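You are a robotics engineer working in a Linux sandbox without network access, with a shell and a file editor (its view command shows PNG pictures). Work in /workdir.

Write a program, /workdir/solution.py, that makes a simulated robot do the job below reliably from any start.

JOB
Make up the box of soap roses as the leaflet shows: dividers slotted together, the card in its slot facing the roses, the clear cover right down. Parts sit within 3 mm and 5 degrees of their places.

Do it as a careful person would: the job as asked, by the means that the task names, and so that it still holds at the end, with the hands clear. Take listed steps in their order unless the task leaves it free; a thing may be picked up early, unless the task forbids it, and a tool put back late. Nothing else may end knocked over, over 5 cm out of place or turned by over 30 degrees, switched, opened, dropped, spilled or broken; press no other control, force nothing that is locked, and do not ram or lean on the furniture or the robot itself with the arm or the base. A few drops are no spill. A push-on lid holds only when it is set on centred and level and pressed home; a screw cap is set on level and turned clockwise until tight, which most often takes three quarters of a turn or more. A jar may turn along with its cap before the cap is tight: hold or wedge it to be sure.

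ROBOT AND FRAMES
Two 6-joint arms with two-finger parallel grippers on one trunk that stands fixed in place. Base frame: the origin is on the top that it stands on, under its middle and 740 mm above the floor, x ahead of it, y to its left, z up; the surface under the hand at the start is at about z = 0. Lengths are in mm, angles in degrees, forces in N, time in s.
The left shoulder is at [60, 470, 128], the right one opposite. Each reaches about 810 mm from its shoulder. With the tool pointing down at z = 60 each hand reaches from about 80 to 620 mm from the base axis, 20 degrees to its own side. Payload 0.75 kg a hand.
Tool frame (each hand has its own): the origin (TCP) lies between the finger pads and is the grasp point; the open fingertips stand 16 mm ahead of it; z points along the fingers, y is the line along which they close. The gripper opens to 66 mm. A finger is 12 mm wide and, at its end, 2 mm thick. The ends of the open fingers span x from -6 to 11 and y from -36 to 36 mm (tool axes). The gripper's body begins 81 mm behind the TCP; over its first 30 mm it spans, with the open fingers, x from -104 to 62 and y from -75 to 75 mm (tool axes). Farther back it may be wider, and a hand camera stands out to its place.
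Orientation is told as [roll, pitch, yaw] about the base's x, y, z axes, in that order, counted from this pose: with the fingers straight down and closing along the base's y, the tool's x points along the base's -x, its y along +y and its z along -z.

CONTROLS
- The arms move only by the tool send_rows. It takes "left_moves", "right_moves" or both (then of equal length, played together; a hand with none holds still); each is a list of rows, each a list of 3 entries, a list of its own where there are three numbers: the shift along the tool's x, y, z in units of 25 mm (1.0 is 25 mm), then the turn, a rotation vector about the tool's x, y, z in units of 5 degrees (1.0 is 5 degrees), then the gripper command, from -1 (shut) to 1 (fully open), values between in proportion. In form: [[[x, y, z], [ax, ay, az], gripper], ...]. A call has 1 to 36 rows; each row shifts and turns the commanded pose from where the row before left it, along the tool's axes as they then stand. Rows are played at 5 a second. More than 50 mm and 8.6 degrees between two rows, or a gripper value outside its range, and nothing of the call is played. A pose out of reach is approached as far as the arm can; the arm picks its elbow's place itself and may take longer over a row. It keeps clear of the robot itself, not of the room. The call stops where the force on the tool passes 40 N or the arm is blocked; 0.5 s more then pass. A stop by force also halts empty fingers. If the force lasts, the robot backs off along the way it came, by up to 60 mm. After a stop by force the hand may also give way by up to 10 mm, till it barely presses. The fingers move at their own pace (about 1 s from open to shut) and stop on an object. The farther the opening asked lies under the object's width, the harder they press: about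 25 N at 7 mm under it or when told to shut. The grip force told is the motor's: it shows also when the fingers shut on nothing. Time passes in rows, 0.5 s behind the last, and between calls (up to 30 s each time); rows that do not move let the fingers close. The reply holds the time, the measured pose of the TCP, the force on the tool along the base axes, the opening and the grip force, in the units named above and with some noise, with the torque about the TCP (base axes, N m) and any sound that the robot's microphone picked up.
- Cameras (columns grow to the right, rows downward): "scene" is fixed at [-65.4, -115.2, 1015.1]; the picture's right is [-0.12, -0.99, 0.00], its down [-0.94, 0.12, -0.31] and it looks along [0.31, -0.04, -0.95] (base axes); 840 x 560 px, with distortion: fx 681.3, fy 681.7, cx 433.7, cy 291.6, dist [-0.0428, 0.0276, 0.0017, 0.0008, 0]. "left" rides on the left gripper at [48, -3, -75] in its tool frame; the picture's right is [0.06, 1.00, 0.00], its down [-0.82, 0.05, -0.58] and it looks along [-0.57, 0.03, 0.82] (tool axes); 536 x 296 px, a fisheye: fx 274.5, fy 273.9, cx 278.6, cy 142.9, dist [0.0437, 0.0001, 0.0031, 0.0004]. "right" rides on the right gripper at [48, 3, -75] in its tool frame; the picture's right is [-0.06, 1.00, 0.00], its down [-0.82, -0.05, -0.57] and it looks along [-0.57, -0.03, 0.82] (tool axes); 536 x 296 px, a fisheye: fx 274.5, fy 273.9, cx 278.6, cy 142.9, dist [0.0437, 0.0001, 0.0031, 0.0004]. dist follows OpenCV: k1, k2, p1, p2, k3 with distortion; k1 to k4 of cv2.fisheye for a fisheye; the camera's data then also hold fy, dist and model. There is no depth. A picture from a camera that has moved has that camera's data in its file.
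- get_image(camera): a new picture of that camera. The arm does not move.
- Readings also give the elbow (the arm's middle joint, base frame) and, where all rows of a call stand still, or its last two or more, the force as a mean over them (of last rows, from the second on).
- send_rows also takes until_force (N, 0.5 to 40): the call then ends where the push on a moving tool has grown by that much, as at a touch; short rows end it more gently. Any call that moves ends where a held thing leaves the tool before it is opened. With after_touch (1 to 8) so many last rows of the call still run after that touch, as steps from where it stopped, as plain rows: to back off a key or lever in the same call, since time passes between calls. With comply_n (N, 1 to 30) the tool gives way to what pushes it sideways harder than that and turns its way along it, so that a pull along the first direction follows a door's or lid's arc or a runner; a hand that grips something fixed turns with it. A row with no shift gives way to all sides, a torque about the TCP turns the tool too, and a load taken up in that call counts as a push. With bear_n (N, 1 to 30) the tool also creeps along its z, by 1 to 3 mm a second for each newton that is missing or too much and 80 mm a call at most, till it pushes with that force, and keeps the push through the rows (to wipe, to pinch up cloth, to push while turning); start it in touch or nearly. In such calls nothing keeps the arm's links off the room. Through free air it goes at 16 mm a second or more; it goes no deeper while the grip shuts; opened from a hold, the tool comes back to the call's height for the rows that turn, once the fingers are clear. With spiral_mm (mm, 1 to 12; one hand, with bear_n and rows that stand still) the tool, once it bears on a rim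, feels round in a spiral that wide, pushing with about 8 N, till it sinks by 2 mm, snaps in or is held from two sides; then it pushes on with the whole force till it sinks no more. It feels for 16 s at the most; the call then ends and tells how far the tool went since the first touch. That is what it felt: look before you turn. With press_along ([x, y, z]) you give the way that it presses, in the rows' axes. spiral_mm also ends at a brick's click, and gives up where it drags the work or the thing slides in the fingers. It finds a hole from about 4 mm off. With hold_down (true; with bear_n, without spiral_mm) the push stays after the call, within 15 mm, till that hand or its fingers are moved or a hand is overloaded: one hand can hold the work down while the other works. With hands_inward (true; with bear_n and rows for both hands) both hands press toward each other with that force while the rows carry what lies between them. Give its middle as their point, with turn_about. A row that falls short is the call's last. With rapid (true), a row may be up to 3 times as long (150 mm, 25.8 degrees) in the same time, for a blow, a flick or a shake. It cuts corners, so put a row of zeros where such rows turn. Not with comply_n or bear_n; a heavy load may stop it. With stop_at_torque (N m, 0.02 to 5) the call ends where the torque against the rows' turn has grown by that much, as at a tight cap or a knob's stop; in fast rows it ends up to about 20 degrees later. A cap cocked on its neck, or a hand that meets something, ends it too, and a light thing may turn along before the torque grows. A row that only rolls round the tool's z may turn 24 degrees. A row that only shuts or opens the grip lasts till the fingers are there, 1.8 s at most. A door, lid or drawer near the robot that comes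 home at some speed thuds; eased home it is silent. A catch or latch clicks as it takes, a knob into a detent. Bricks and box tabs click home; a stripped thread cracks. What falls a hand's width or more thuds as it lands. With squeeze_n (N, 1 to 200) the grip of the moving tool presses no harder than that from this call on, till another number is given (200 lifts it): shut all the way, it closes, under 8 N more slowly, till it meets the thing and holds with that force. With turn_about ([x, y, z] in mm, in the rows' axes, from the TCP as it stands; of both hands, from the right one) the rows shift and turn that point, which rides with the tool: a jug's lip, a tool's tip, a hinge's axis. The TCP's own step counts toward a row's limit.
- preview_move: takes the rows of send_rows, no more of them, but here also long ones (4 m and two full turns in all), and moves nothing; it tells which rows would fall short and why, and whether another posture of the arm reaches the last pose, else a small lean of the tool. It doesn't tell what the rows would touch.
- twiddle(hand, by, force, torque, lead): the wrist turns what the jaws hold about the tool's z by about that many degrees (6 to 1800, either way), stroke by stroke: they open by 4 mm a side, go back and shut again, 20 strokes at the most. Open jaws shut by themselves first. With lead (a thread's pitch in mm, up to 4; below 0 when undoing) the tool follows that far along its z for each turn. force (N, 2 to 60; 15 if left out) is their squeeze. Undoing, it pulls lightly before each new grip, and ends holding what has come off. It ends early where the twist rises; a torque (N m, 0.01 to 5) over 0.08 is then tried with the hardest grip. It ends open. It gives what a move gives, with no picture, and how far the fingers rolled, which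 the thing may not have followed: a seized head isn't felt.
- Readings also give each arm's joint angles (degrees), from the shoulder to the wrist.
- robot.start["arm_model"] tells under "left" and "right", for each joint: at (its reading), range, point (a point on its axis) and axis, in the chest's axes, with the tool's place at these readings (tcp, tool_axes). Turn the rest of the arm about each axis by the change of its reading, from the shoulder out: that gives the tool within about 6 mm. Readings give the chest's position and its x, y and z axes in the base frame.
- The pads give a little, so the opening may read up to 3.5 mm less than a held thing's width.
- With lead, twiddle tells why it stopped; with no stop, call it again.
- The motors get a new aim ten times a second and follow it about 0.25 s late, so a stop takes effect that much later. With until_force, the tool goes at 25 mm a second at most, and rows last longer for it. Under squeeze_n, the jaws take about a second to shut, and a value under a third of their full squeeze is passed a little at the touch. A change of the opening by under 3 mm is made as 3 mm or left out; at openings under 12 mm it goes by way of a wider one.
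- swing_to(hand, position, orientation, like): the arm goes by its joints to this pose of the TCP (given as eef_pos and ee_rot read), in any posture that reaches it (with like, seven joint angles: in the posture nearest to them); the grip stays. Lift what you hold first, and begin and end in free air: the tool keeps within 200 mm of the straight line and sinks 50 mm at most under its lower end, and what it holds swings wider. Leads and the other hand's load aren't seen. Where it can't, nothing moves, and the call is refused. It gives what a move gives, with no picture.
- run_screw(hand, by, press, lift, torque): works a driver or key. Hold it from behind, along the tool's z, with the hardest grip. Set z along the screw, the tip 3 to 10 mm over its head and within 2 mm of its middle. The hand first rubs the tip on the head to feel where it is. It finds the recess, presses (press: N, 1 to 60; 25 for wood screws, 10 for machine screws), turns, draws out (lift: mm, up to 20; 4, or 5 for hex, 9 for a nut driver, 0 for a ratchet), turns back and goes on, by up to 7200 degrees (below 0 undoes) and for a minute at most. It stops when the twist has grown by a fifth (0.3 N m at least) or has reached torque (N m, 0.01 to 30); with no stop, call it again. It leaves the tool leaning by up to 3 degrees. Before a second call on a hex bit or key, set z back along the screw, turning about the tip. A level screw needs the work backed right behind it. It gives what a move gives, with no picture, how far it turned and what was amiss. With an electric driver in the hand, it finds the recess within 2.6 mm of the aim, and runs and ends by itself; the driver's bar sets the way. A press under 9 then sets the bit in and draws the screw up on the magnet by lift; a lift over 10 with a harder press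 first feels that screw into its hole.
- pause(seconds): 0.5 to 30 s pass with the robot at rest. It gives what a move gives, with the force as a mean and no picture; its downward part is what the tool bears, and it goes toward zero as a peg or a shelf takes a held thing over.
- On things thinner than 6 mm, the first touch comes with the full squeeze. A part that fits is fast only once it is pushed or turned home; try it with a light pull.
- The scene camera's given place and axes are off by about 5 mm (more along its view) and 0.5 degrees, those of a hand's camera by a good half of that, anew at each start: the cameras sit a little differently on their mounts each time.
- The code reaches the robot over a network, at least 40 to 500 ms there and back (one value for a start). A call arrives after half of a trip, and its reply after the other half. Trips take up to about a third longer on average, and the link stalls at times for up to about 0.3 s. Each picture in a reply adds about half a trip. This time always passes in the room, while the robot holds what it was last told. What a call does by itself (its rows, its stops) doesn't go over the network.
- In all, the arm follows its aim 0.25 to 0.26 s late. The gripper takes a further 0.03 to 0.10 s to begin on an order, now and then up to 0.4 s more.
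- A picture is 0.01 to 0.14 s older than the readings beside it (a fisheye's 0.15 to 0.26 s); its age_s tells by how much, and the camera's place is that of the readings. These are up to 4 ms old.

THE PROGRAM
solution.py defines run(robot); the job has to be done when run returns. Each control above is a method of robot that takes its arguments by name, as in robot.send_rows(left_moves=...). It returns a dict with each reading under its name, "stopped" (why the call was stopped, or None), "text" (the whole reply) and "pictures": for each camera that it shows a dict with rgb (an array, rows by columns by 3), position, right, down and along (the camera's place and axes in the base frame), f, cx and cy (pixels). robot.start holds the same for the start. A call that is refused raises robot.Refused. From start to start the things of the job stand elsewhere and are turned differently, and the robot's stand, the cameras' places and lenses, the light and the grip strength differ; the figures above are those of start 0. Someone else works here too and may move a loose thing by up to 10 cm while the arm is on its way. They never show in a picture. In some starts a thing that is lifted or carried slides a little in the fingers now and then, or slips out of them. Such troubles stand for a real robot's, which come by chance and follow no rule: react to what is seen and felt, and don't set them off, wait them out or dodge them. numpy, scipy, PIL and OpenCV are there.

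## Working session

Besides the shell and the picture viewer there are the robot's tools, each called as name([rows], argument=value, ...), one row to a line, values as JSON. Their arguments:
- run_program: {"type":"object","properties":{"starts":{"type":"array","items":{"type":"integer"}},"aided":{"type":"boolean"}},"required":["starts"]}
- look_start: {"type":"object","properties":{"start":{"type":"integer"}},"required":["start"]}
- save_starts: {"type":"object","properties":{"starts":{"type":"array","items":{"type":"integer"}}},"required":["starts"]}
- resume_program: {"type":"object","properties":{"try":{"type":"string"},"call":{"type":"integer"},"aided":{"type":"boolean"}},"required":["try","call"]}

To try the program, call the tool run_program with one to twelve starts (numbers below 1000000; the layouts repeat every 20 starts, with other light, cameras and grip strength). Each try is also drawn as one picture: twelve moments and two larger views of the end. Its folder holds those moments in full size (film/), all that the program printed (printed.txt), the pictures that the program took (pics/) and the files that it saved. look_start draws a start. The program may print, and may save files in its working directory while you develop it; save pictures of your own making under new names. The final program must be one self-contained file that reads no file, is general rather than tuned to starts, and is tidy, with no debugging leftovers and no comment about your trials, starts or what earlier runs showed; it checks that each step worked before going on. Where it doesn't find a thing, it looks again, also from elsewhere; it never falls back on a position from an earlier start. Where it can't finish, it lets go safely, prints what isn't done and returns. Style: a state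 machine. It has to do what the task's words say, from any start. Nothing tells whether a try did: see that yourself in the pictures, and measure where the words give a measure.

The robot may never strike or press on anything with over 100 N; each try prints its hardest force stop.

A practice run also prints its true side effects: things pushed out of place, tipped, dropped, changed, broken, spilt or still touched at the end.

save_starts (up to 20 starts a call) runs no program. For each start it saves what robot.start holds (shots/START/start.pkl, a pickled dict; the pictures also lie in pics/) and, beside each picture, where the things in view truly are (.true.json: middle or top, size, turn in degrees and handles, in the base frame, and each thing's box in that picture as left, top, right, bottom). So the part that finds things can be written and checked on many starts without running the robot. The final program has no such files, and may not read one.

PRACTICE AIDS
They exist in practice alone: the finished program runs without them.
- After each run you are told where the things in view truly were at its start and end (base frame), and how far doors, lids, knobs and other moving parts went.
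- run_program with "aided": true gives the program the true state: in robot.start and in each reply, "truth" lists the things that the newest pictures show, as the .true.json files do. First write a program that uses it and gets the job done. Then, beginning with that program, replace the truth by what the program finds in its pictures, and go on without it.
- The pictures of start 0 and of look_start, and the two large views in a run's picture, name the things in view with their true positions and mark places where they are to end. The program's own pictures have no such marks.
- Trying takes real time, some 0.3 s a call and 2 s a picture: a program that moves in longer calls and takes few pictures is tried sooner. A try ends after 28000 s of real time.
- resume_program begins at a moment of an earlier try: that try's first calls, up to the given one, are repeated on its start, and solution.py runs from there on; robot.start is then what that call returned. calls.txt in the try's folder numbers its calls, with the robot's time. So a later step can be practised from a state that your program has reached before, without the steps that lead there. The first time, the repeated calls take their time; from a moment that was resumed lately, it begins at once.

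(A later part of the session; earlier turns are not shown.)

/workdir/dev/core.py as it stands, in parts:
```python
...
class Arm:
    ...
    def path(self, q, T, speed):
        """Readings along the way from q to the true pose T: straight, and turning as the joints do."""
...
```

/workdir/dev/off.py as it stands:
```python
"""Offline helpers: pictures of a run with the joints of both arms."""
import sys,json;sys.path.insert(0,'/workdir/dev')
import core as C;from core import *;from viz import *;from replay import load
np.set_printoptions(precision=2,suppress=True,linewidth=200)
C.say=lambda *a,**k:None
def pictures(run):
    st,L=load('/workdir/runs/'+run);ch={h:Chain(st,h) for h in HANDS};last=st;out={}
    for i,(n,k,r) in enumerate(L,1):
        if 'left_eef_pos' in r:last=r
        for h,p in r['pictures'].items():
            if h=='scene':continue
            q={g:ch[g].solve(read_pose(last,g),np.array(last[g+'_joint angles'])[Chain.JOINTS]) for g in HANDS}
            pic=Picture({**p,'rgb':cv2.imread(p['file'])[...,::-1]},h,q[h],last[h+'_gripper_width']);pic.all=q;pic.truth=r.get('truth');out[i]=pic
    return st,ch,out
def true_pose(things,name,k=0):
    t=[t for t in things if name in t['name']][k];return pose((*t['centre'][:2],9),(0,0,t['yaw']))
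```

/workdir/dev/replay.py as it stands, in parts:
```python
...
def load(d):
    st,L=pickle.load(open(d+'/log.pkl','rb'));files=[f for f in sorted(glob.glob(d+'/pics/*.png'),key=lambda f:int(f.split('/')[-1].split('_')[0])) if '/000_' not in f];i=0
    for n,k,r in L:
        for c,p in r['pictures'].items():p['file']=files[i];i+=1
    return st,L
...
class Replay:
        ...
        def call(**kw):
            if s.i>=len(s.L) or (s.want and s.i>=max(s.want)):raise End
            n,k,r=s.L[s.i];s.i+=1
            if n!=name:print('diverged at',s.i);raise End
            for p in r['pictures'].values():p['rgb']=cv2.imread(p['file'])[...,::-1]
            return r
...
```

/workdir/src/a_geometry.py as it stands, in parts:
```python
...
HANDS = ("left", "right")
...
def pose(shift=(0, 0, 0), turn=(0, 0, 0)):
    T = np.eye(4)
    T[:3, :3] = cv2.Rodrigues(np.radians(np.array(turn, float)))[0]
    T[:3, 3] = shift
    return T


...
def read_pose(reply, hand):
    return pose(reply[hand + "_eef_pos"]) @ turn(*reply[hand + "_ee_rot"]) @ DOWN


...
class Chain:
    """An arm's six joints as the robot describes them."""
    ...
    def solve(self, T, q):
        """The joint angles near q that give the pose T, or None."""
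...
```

View /workdir/dev/a.png

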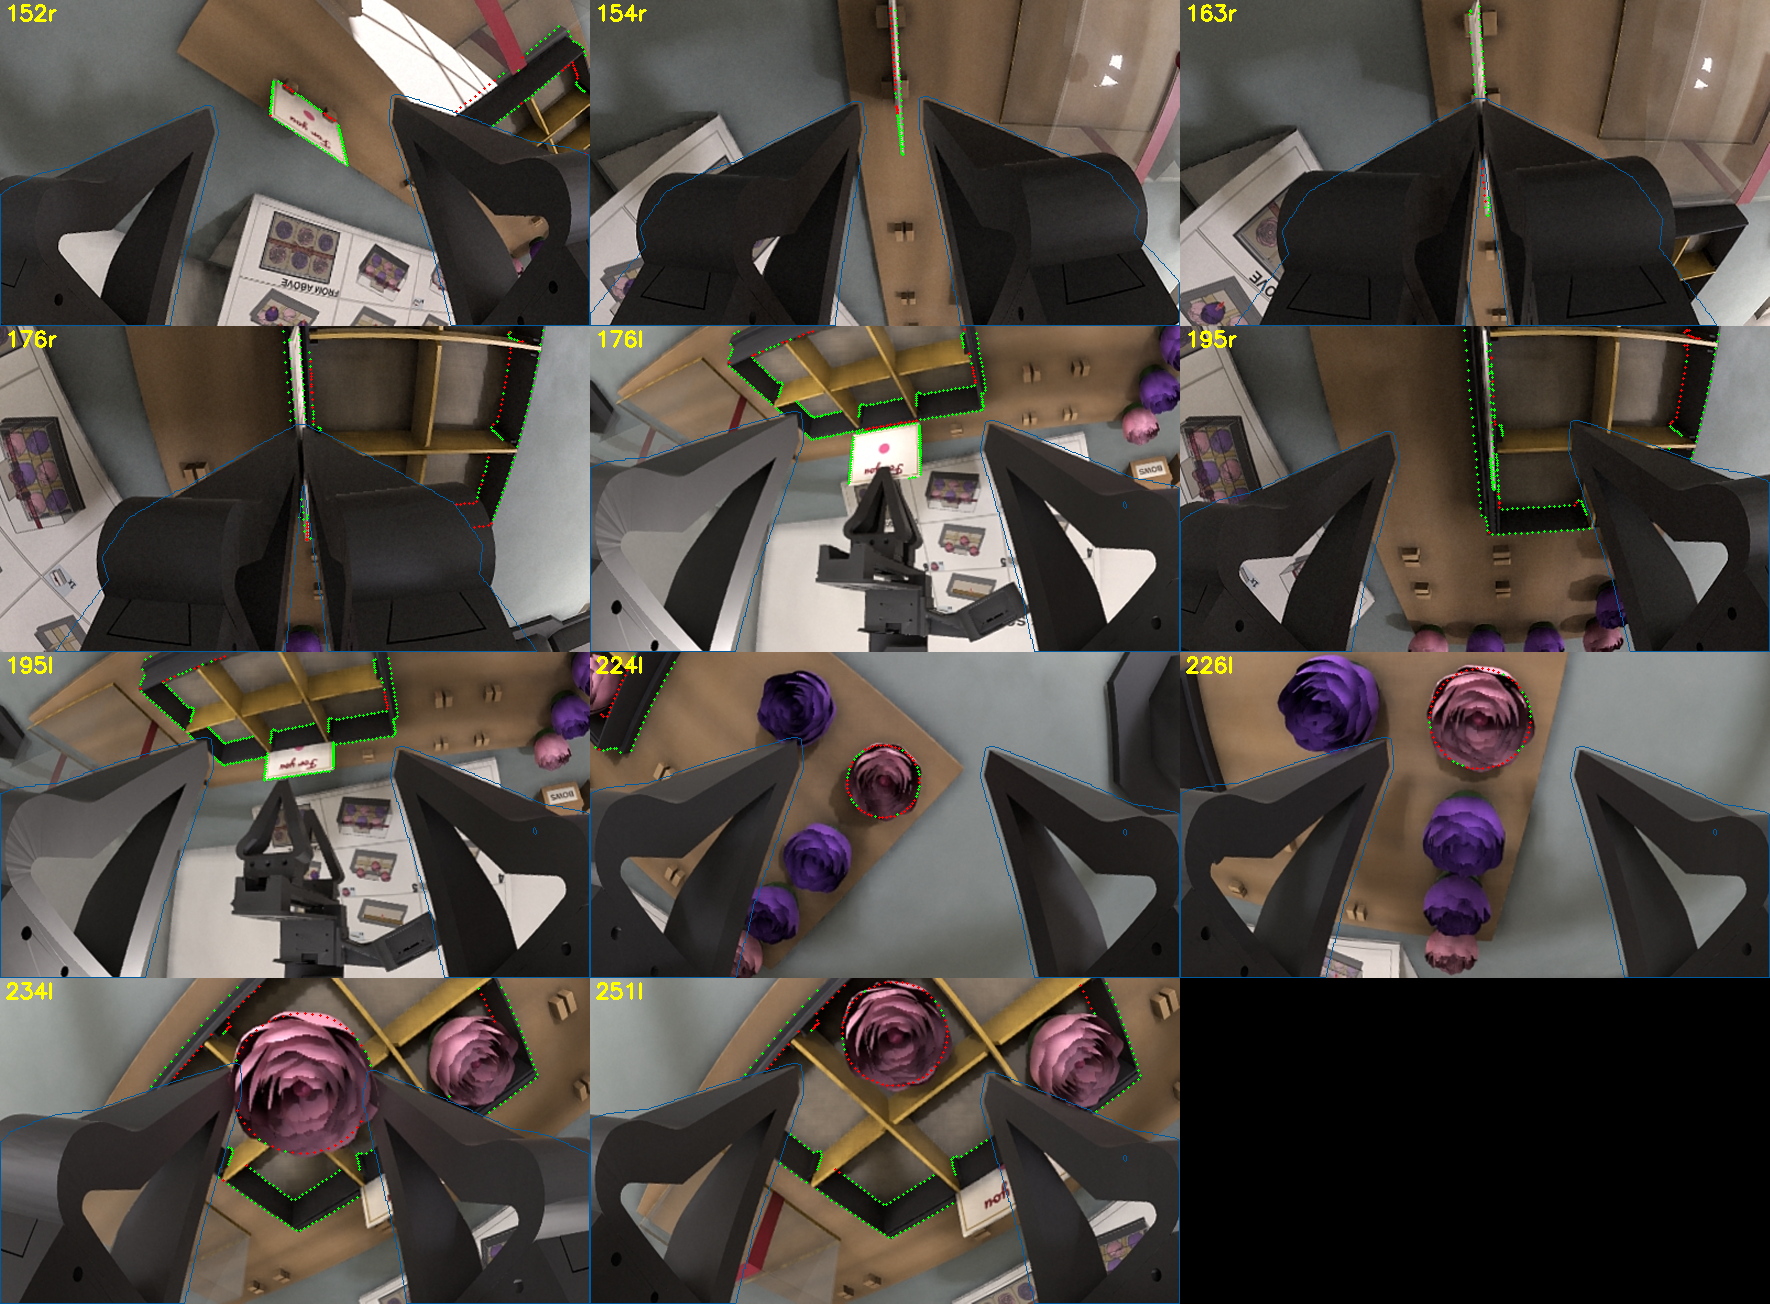

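```bash
cd /workdir; export OMP_NUM_THREADS=1 OPENBLAS_NUM_THREADS=1; cat > dev/track.py <<'E'
"""python dev/track.py RUN a b: commanded minus measured joints per call."""
import sys;sys.path.insert(0,'/workdir/dev')
from off import *
def track(run):
    st,L=load('/workdir/runs/'+run);ch={h:Chain(st,h) for h in HANDS};aim={h:read_pose(st,h) for h in HANDS};out=[]
    for i,(n,k,r) in enumerate(L,1):
        if n!='send_rows':continue
        h='left' if 'left_moves' in k else 'right'
        for s,t,g in k[h+'_moves']:aim[h]=aim[h]@pose(np.array(s)*25,np.array(t)*5)
        q=ch[h].solve(read_pose(r,h),np.array(r[h+'_joint angles'])[Chain.JOINTS]);a=ch[h].solve(aim[h],q)
        if q is not None and a is not None:out.append((i,h,len(k[h+'_moves']),q,a,np.array(r[h+'_force']),r['clock']))
    return out
if __name__=='__main__':
    last={}
    for i,h,n,q,a,f,c in track(sys.argv[1]):
        if int(sys.argv[2])<=i<=int(sys.argv[3]) and h in last:print(i,h[0],n,'dcmd',(a-last[h][1]).round(2),'dq',(q-last[h][0]).round(2),'cmd-q',(a-q).round(2),f.round())
        last[h]=q,a
E
python dev/track.py 016_start3 84 101;python dev/track.py 016_start3 168 189
```

```text
84 l 3 dcmd [-1.05  2.38 -2.75  1.72  2.27 -1.2 ] dq [-0.8   2.56 -2.39  1.46  1.96 -0.7 ] cmd-q [-0.32  0.24 -0.47  0.64  0.21 -0.5 ] [-8. 16. -3.]
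87 l 4 dcmd [-0.    0.21  1.21  0.2  -1.28 -0.16] dq [-0.02  0.64 -0.05  0.03 -0.47 -0.1 ] cmd-q [-0.31 -0.2   0.78  0.8  -0.6  -0.56] [-2.  3.  3.]
88 l 2 dcmd [ 0.02 -0.91  0.52  0.17 -0.34 -0.09] dq [-0.17 -0.1   0.98  0.51 -0.61 -0.61] cmd-q [-0.12 -1.01  0.31  0.46 -0.33 -0.04] [  7. -13.   1.]
89 l 4 dcmd [ 0.28 -0.26 -0.89 -0.63  0.36  0.59] dq [-0.02 -0.05 -0.21 -0.32 -0.15  0.62] cmd-q [ 0.17 -1.22 -0.37  0.15  0.18 -0.07] [-2.  3. -5.]
90 l 3 dcmd [ 0.13 -0.23 -0.03  0.13  0.25 -0.21] dq [ 0.1  -0.02 -0.44 -0.    0.46 -0.12] cmd-q [ 0.2  -1.43  0.04  0.28 -0.03 -0.17] [-1.  4. -5.]
91 l 2 dcmd [ 0.07 -0.21  0.86  0.11 -0.46 -0.02] dq [ 0.08  0.04  0.29  0.04 -0.2  -0.02] cmd-q [ 0.19 -1.68  0.61  0.36 -0.29 -0.17] [  9. -19.   1.]
92 l 3 dcmd [ 0.01 -0.24  0.08  0.03  0.03 -0.  ] dq [ 0.04 -0.16  0.29  0.   -0.13  0.04] cmd-q [ 0.17 -1.76  0.39  0.39 -0.14 -0.22] [  9. -18.  -1.]
93 l 3 dcmd [-0.04 -0.13 -0.54  0.03  0.28 -0.06] dq [ 0.06  0.04 -0.64 -0.01  0.83 -0.06] cmd-q [ 0.07 -1.93  0.5   0.43 -0.68 -0.22] [-0.  1. -6.]
94 l 4 dcmd [-0.14  0.01  1.14  0.05 -1.36 -0.02] dq [ 0.02 -0.15  0.77 -0.01 -1.43  0.06] cmd-q [-0.09 -1.77  0.87  0.49 -0.61 -0.29] [  9. -20.   0.]
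95 l 5 dcmd [-0.12  1.5   0.68  0.07 -0.88 -0.05] dq [ 0.01 -0.    1.43  0.08 -1.38  0.04] cmd-q [-0.22 -0.27  0.12  0.48 -0.11 -0.39] [ 3. -8.  4.]
96 l 4 dcmd [-0.05  0.22  0.65 -0.06 -0.87 -0.02] dq [-0.01  0.06  0.11 -0.03 -0.54 -0.1 ] cmd-q [-0.25 -0.11  0.65  0.45 -0.44 -0.31] [ 2. -3.  4.]
97 l 6 dcmd [ 0.    0.24  0.62 -0.   -0.85 -0.02] dq [-0.08  0.24  0.94  0.12 -1.   -0.17] cmd-q [-0.17 -0.11  0.33  0.33 -0.29 -0.16] [-5. 11. -0.]
98 l 5 dcmd [ 0.    0.25  0.59 -0.2  -0.84  0.07] dq [ 0.04  0.19  0.17 -0.13 -0.54  0.07] cmd-q [-0.21 -0.05  0.75  0.26 -0.6  -0.17] [-0. -0.  3.]
99 l 6 dcmd [ 0.    0.27  0.56  0.03 -0.83 -0.03] dq [-0.02 -0.01  1.4  -0.05 -1.53 -0.07] cmd-q [-0.19  0.23 -0.09  0.34  0.11 -0.13] [ 2. -4.  4.]
100 l 2 dcmd [ 0.  0. -0. -0.  0.  0.] dq [-0.02  0.09 -0.13 -0.05  0.12 -0.01] cmd-q [-0.17  0.14  0.03  0.39 -0.02 -0.13] [-0.  2.  3.]
101 l 7 dcmd [ 0.01 -2.57 -1.28 -0.13  1.55  0.02] dq [-0.01 -0.58 -1.39 -0.16  1.65 -0.04] cmd-q [-0.15 -1.84  0.14  0.41 -0.12 -0.06] [-0. -0. -6.]
168 r 3 dcmd [-0.13  0.07  1.82 -0.1  -1.94 -0.93] dq [-0.01  0.11  1.79  0.   -1.61 -0.67] cmd-q [-0.07  0.29  0.89 -0.27 -0.74 -0.38] [1. 2. 4.]
169 r 3 dcmd [-0.09  0.32  0.21  0.07 -0.27 -0.24] dq [-0.07  0.15  0.68 -0.1  -0.57 -0.55] cmd-q [-0.09  0.46  0.42 -0.11 -0.44 -0.08] [0. 2. 3.]
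170 r 3 dcmd [-0.03 -0.24 -1.17  0.12  0.39  0.41] dq [-0.15 -0.03 -1.02  0.23  0.49  0.02] cmd-q [ 0.03  0.26  0.26 -0.22 -0.55  0.31] [ -7. -12.  -3.]
171 r 3 dcmd [ 0.16 -0.1   1.09 -0.12 -0.31  0.14] dq [ 0.03  0.02  0.91 -0.14 -0.63  0.56] cmd-q [ 0.16  0.14  0.45 -0.2  -0.22 -0.11] [2. 5. 3.]
172 r 2 dcmd [ 0.07 -0.16 -0.73  0.13  0.41 -0.49] dq [ 0.03  0.01 -0.67  0.2   0.73 -0.32] cmd-q [ 0.2  -0.02  0.39 -0.27 -0.54 -0.29] [1. 1. 2.]
173 r 2 dcmd [ 0.06 -0.18  0.66 -0.3  -0.38 -0.04] dq [ 0.05 -0.03  0.94 -0.3  -0.71  0.  ] cmd-q [ 0.21 -0.17  0.11 -0.26 -0.22 -0.33] [6. 9. 3.]
174 r 3 dcmd [ 0.   -0.07 -0.63  0.26  0.29 -0.04] dq [-0.01  0.04 -0.09  0.03  0.27 -0.32] cmd-q [ 0.22 -0.28 -0.44 -0.03 -0.19 -0.05] [ 2.  2. -3.]
177 r 3 dcmd [ 0.05 -0.04  1.1   0.1  -1.19 -0.06] dq [ 0.05 -0.05  0.15  0.04 -0.73  0.07] cmd-q [ 0.21 -0.27  0.51  0.02 -0.65 -0.18] [5. 8. 2.]
178 r 3 dcmd [-0.    0.5   0.2   0.06 -0.2  -0.02] dq [ 0.15  0.07  0.56 -0.01 -0.62  0.17] cmd-q [ 0.06  0.16  0.15  0.09 -0.23 -0.36] [-1. -3. -1.]
179 r 2 dcmd [-0.21  0.2  -0.72  0.07  0.38 -0.13] dq [ 0.01 -0.07 -0.66 -0.01  0.51 -0.  ] cmd-q [-0.15  0.43  0.08  0.17 -0.35 -0.49] [ -8. -12.  -2.]
180 r 3 dcmd [-0.1   0.23  0.65  0.07 -0.19 -0.13] dq [-0.01  0.1   0.05  0.21 -0.09 -0.64] cmd-q [-0.24  0.56  0.68  0.03 -0.45  0.02] [0. 1. 4.]
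181 r 3 dcmd [-0.1   0.02  0.23 -0.21 -0.07  0.56] dq [-0.39  0.07  0.38  0.18 -0.15  0.38] cmd-q [ 0.05  0.51  0.53 -0.37 -0.37  0.2 ] [-1.  1.  3.]
182 r 2 dcmd [ 0.36 -0.2  -0.14 -0.44  0.08  0.06] dq [ 0.09  0.05  0.09 -0.54  0.08  0.26] cmd-q [ 0.31  0.25  0.3  -0.28 -0.37 -0.  ] [3. 3. 2.]
183 r 3 dcmd [ 0.1  -0.37 -0.33  0.61 -0.01 -0.3 ] dq [ 0.29 -0.07  0.11  0.14 -0.09 -0.12] cmd-q [ 0.12 -0.05 -0.13  0.2  -0.29 -0.18] [-4. -8. -3.]
184 r 3 dcmd [-0.23  0.6   1.03  0.1  -0.86 -0.07] dq [ 0.    0.08  0.27  0.35 -0.41  0.06] cmd-q [-0.11  0.48  0.63 -0.06 -0.75 -0.3 ] [2. 3. 3.]
185 r 4 dcmd [-0.08  0.21  0.67 -0.43 -0.83  0.  ] dq [-0.13  0.22  0.57 -0.05 -0.92 -0.1 ] cmd-q [-0.06  0.47  0.72 -0.43 -0.65 -0.2 ] [0. 0. 4.]
186 r 4 dcmd [-0.    0.18  0.64 -0.05 -0.82  0.01] dq [-0.04  0.32  0.56 -0.04 -0.79 -0.12] cmd-q [-0.02  0.33  0.8  -0.44 -0.67 -0.08] [-1.  0.  3.]
187 r 4 dcmd [ 0.01  0.19  0.62 -0.   -0.81  0.15] dq [-0.02  0.18  0.72 -0.   -0.89 -0.  ] cmd-q [ 0.01  0.35  0.7  -0.44 -0.59  0.07] [1. 3. 3.]
188 r 4 dcmd [ 0.03  0.21  0.59 -0.   -0.8   0.13] dq [ 0.01 -0.    0.51 -0.06 -0.64  0.03] cmd-q [ 0.04  0.55  0.78 -0.39 -0.75  0.17] [0. 0. 4.]
189 r 5 dcmd [ 0.02  0.22  0.57 -0.   -0.79  0.01] dq [ 0.03  0.14  0.89 -0.01 -1.02  0.16] cmd-q [ 0.03  0.64  0.46 -0.38 -0.51  0.02] [1. 0. 4.]
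```

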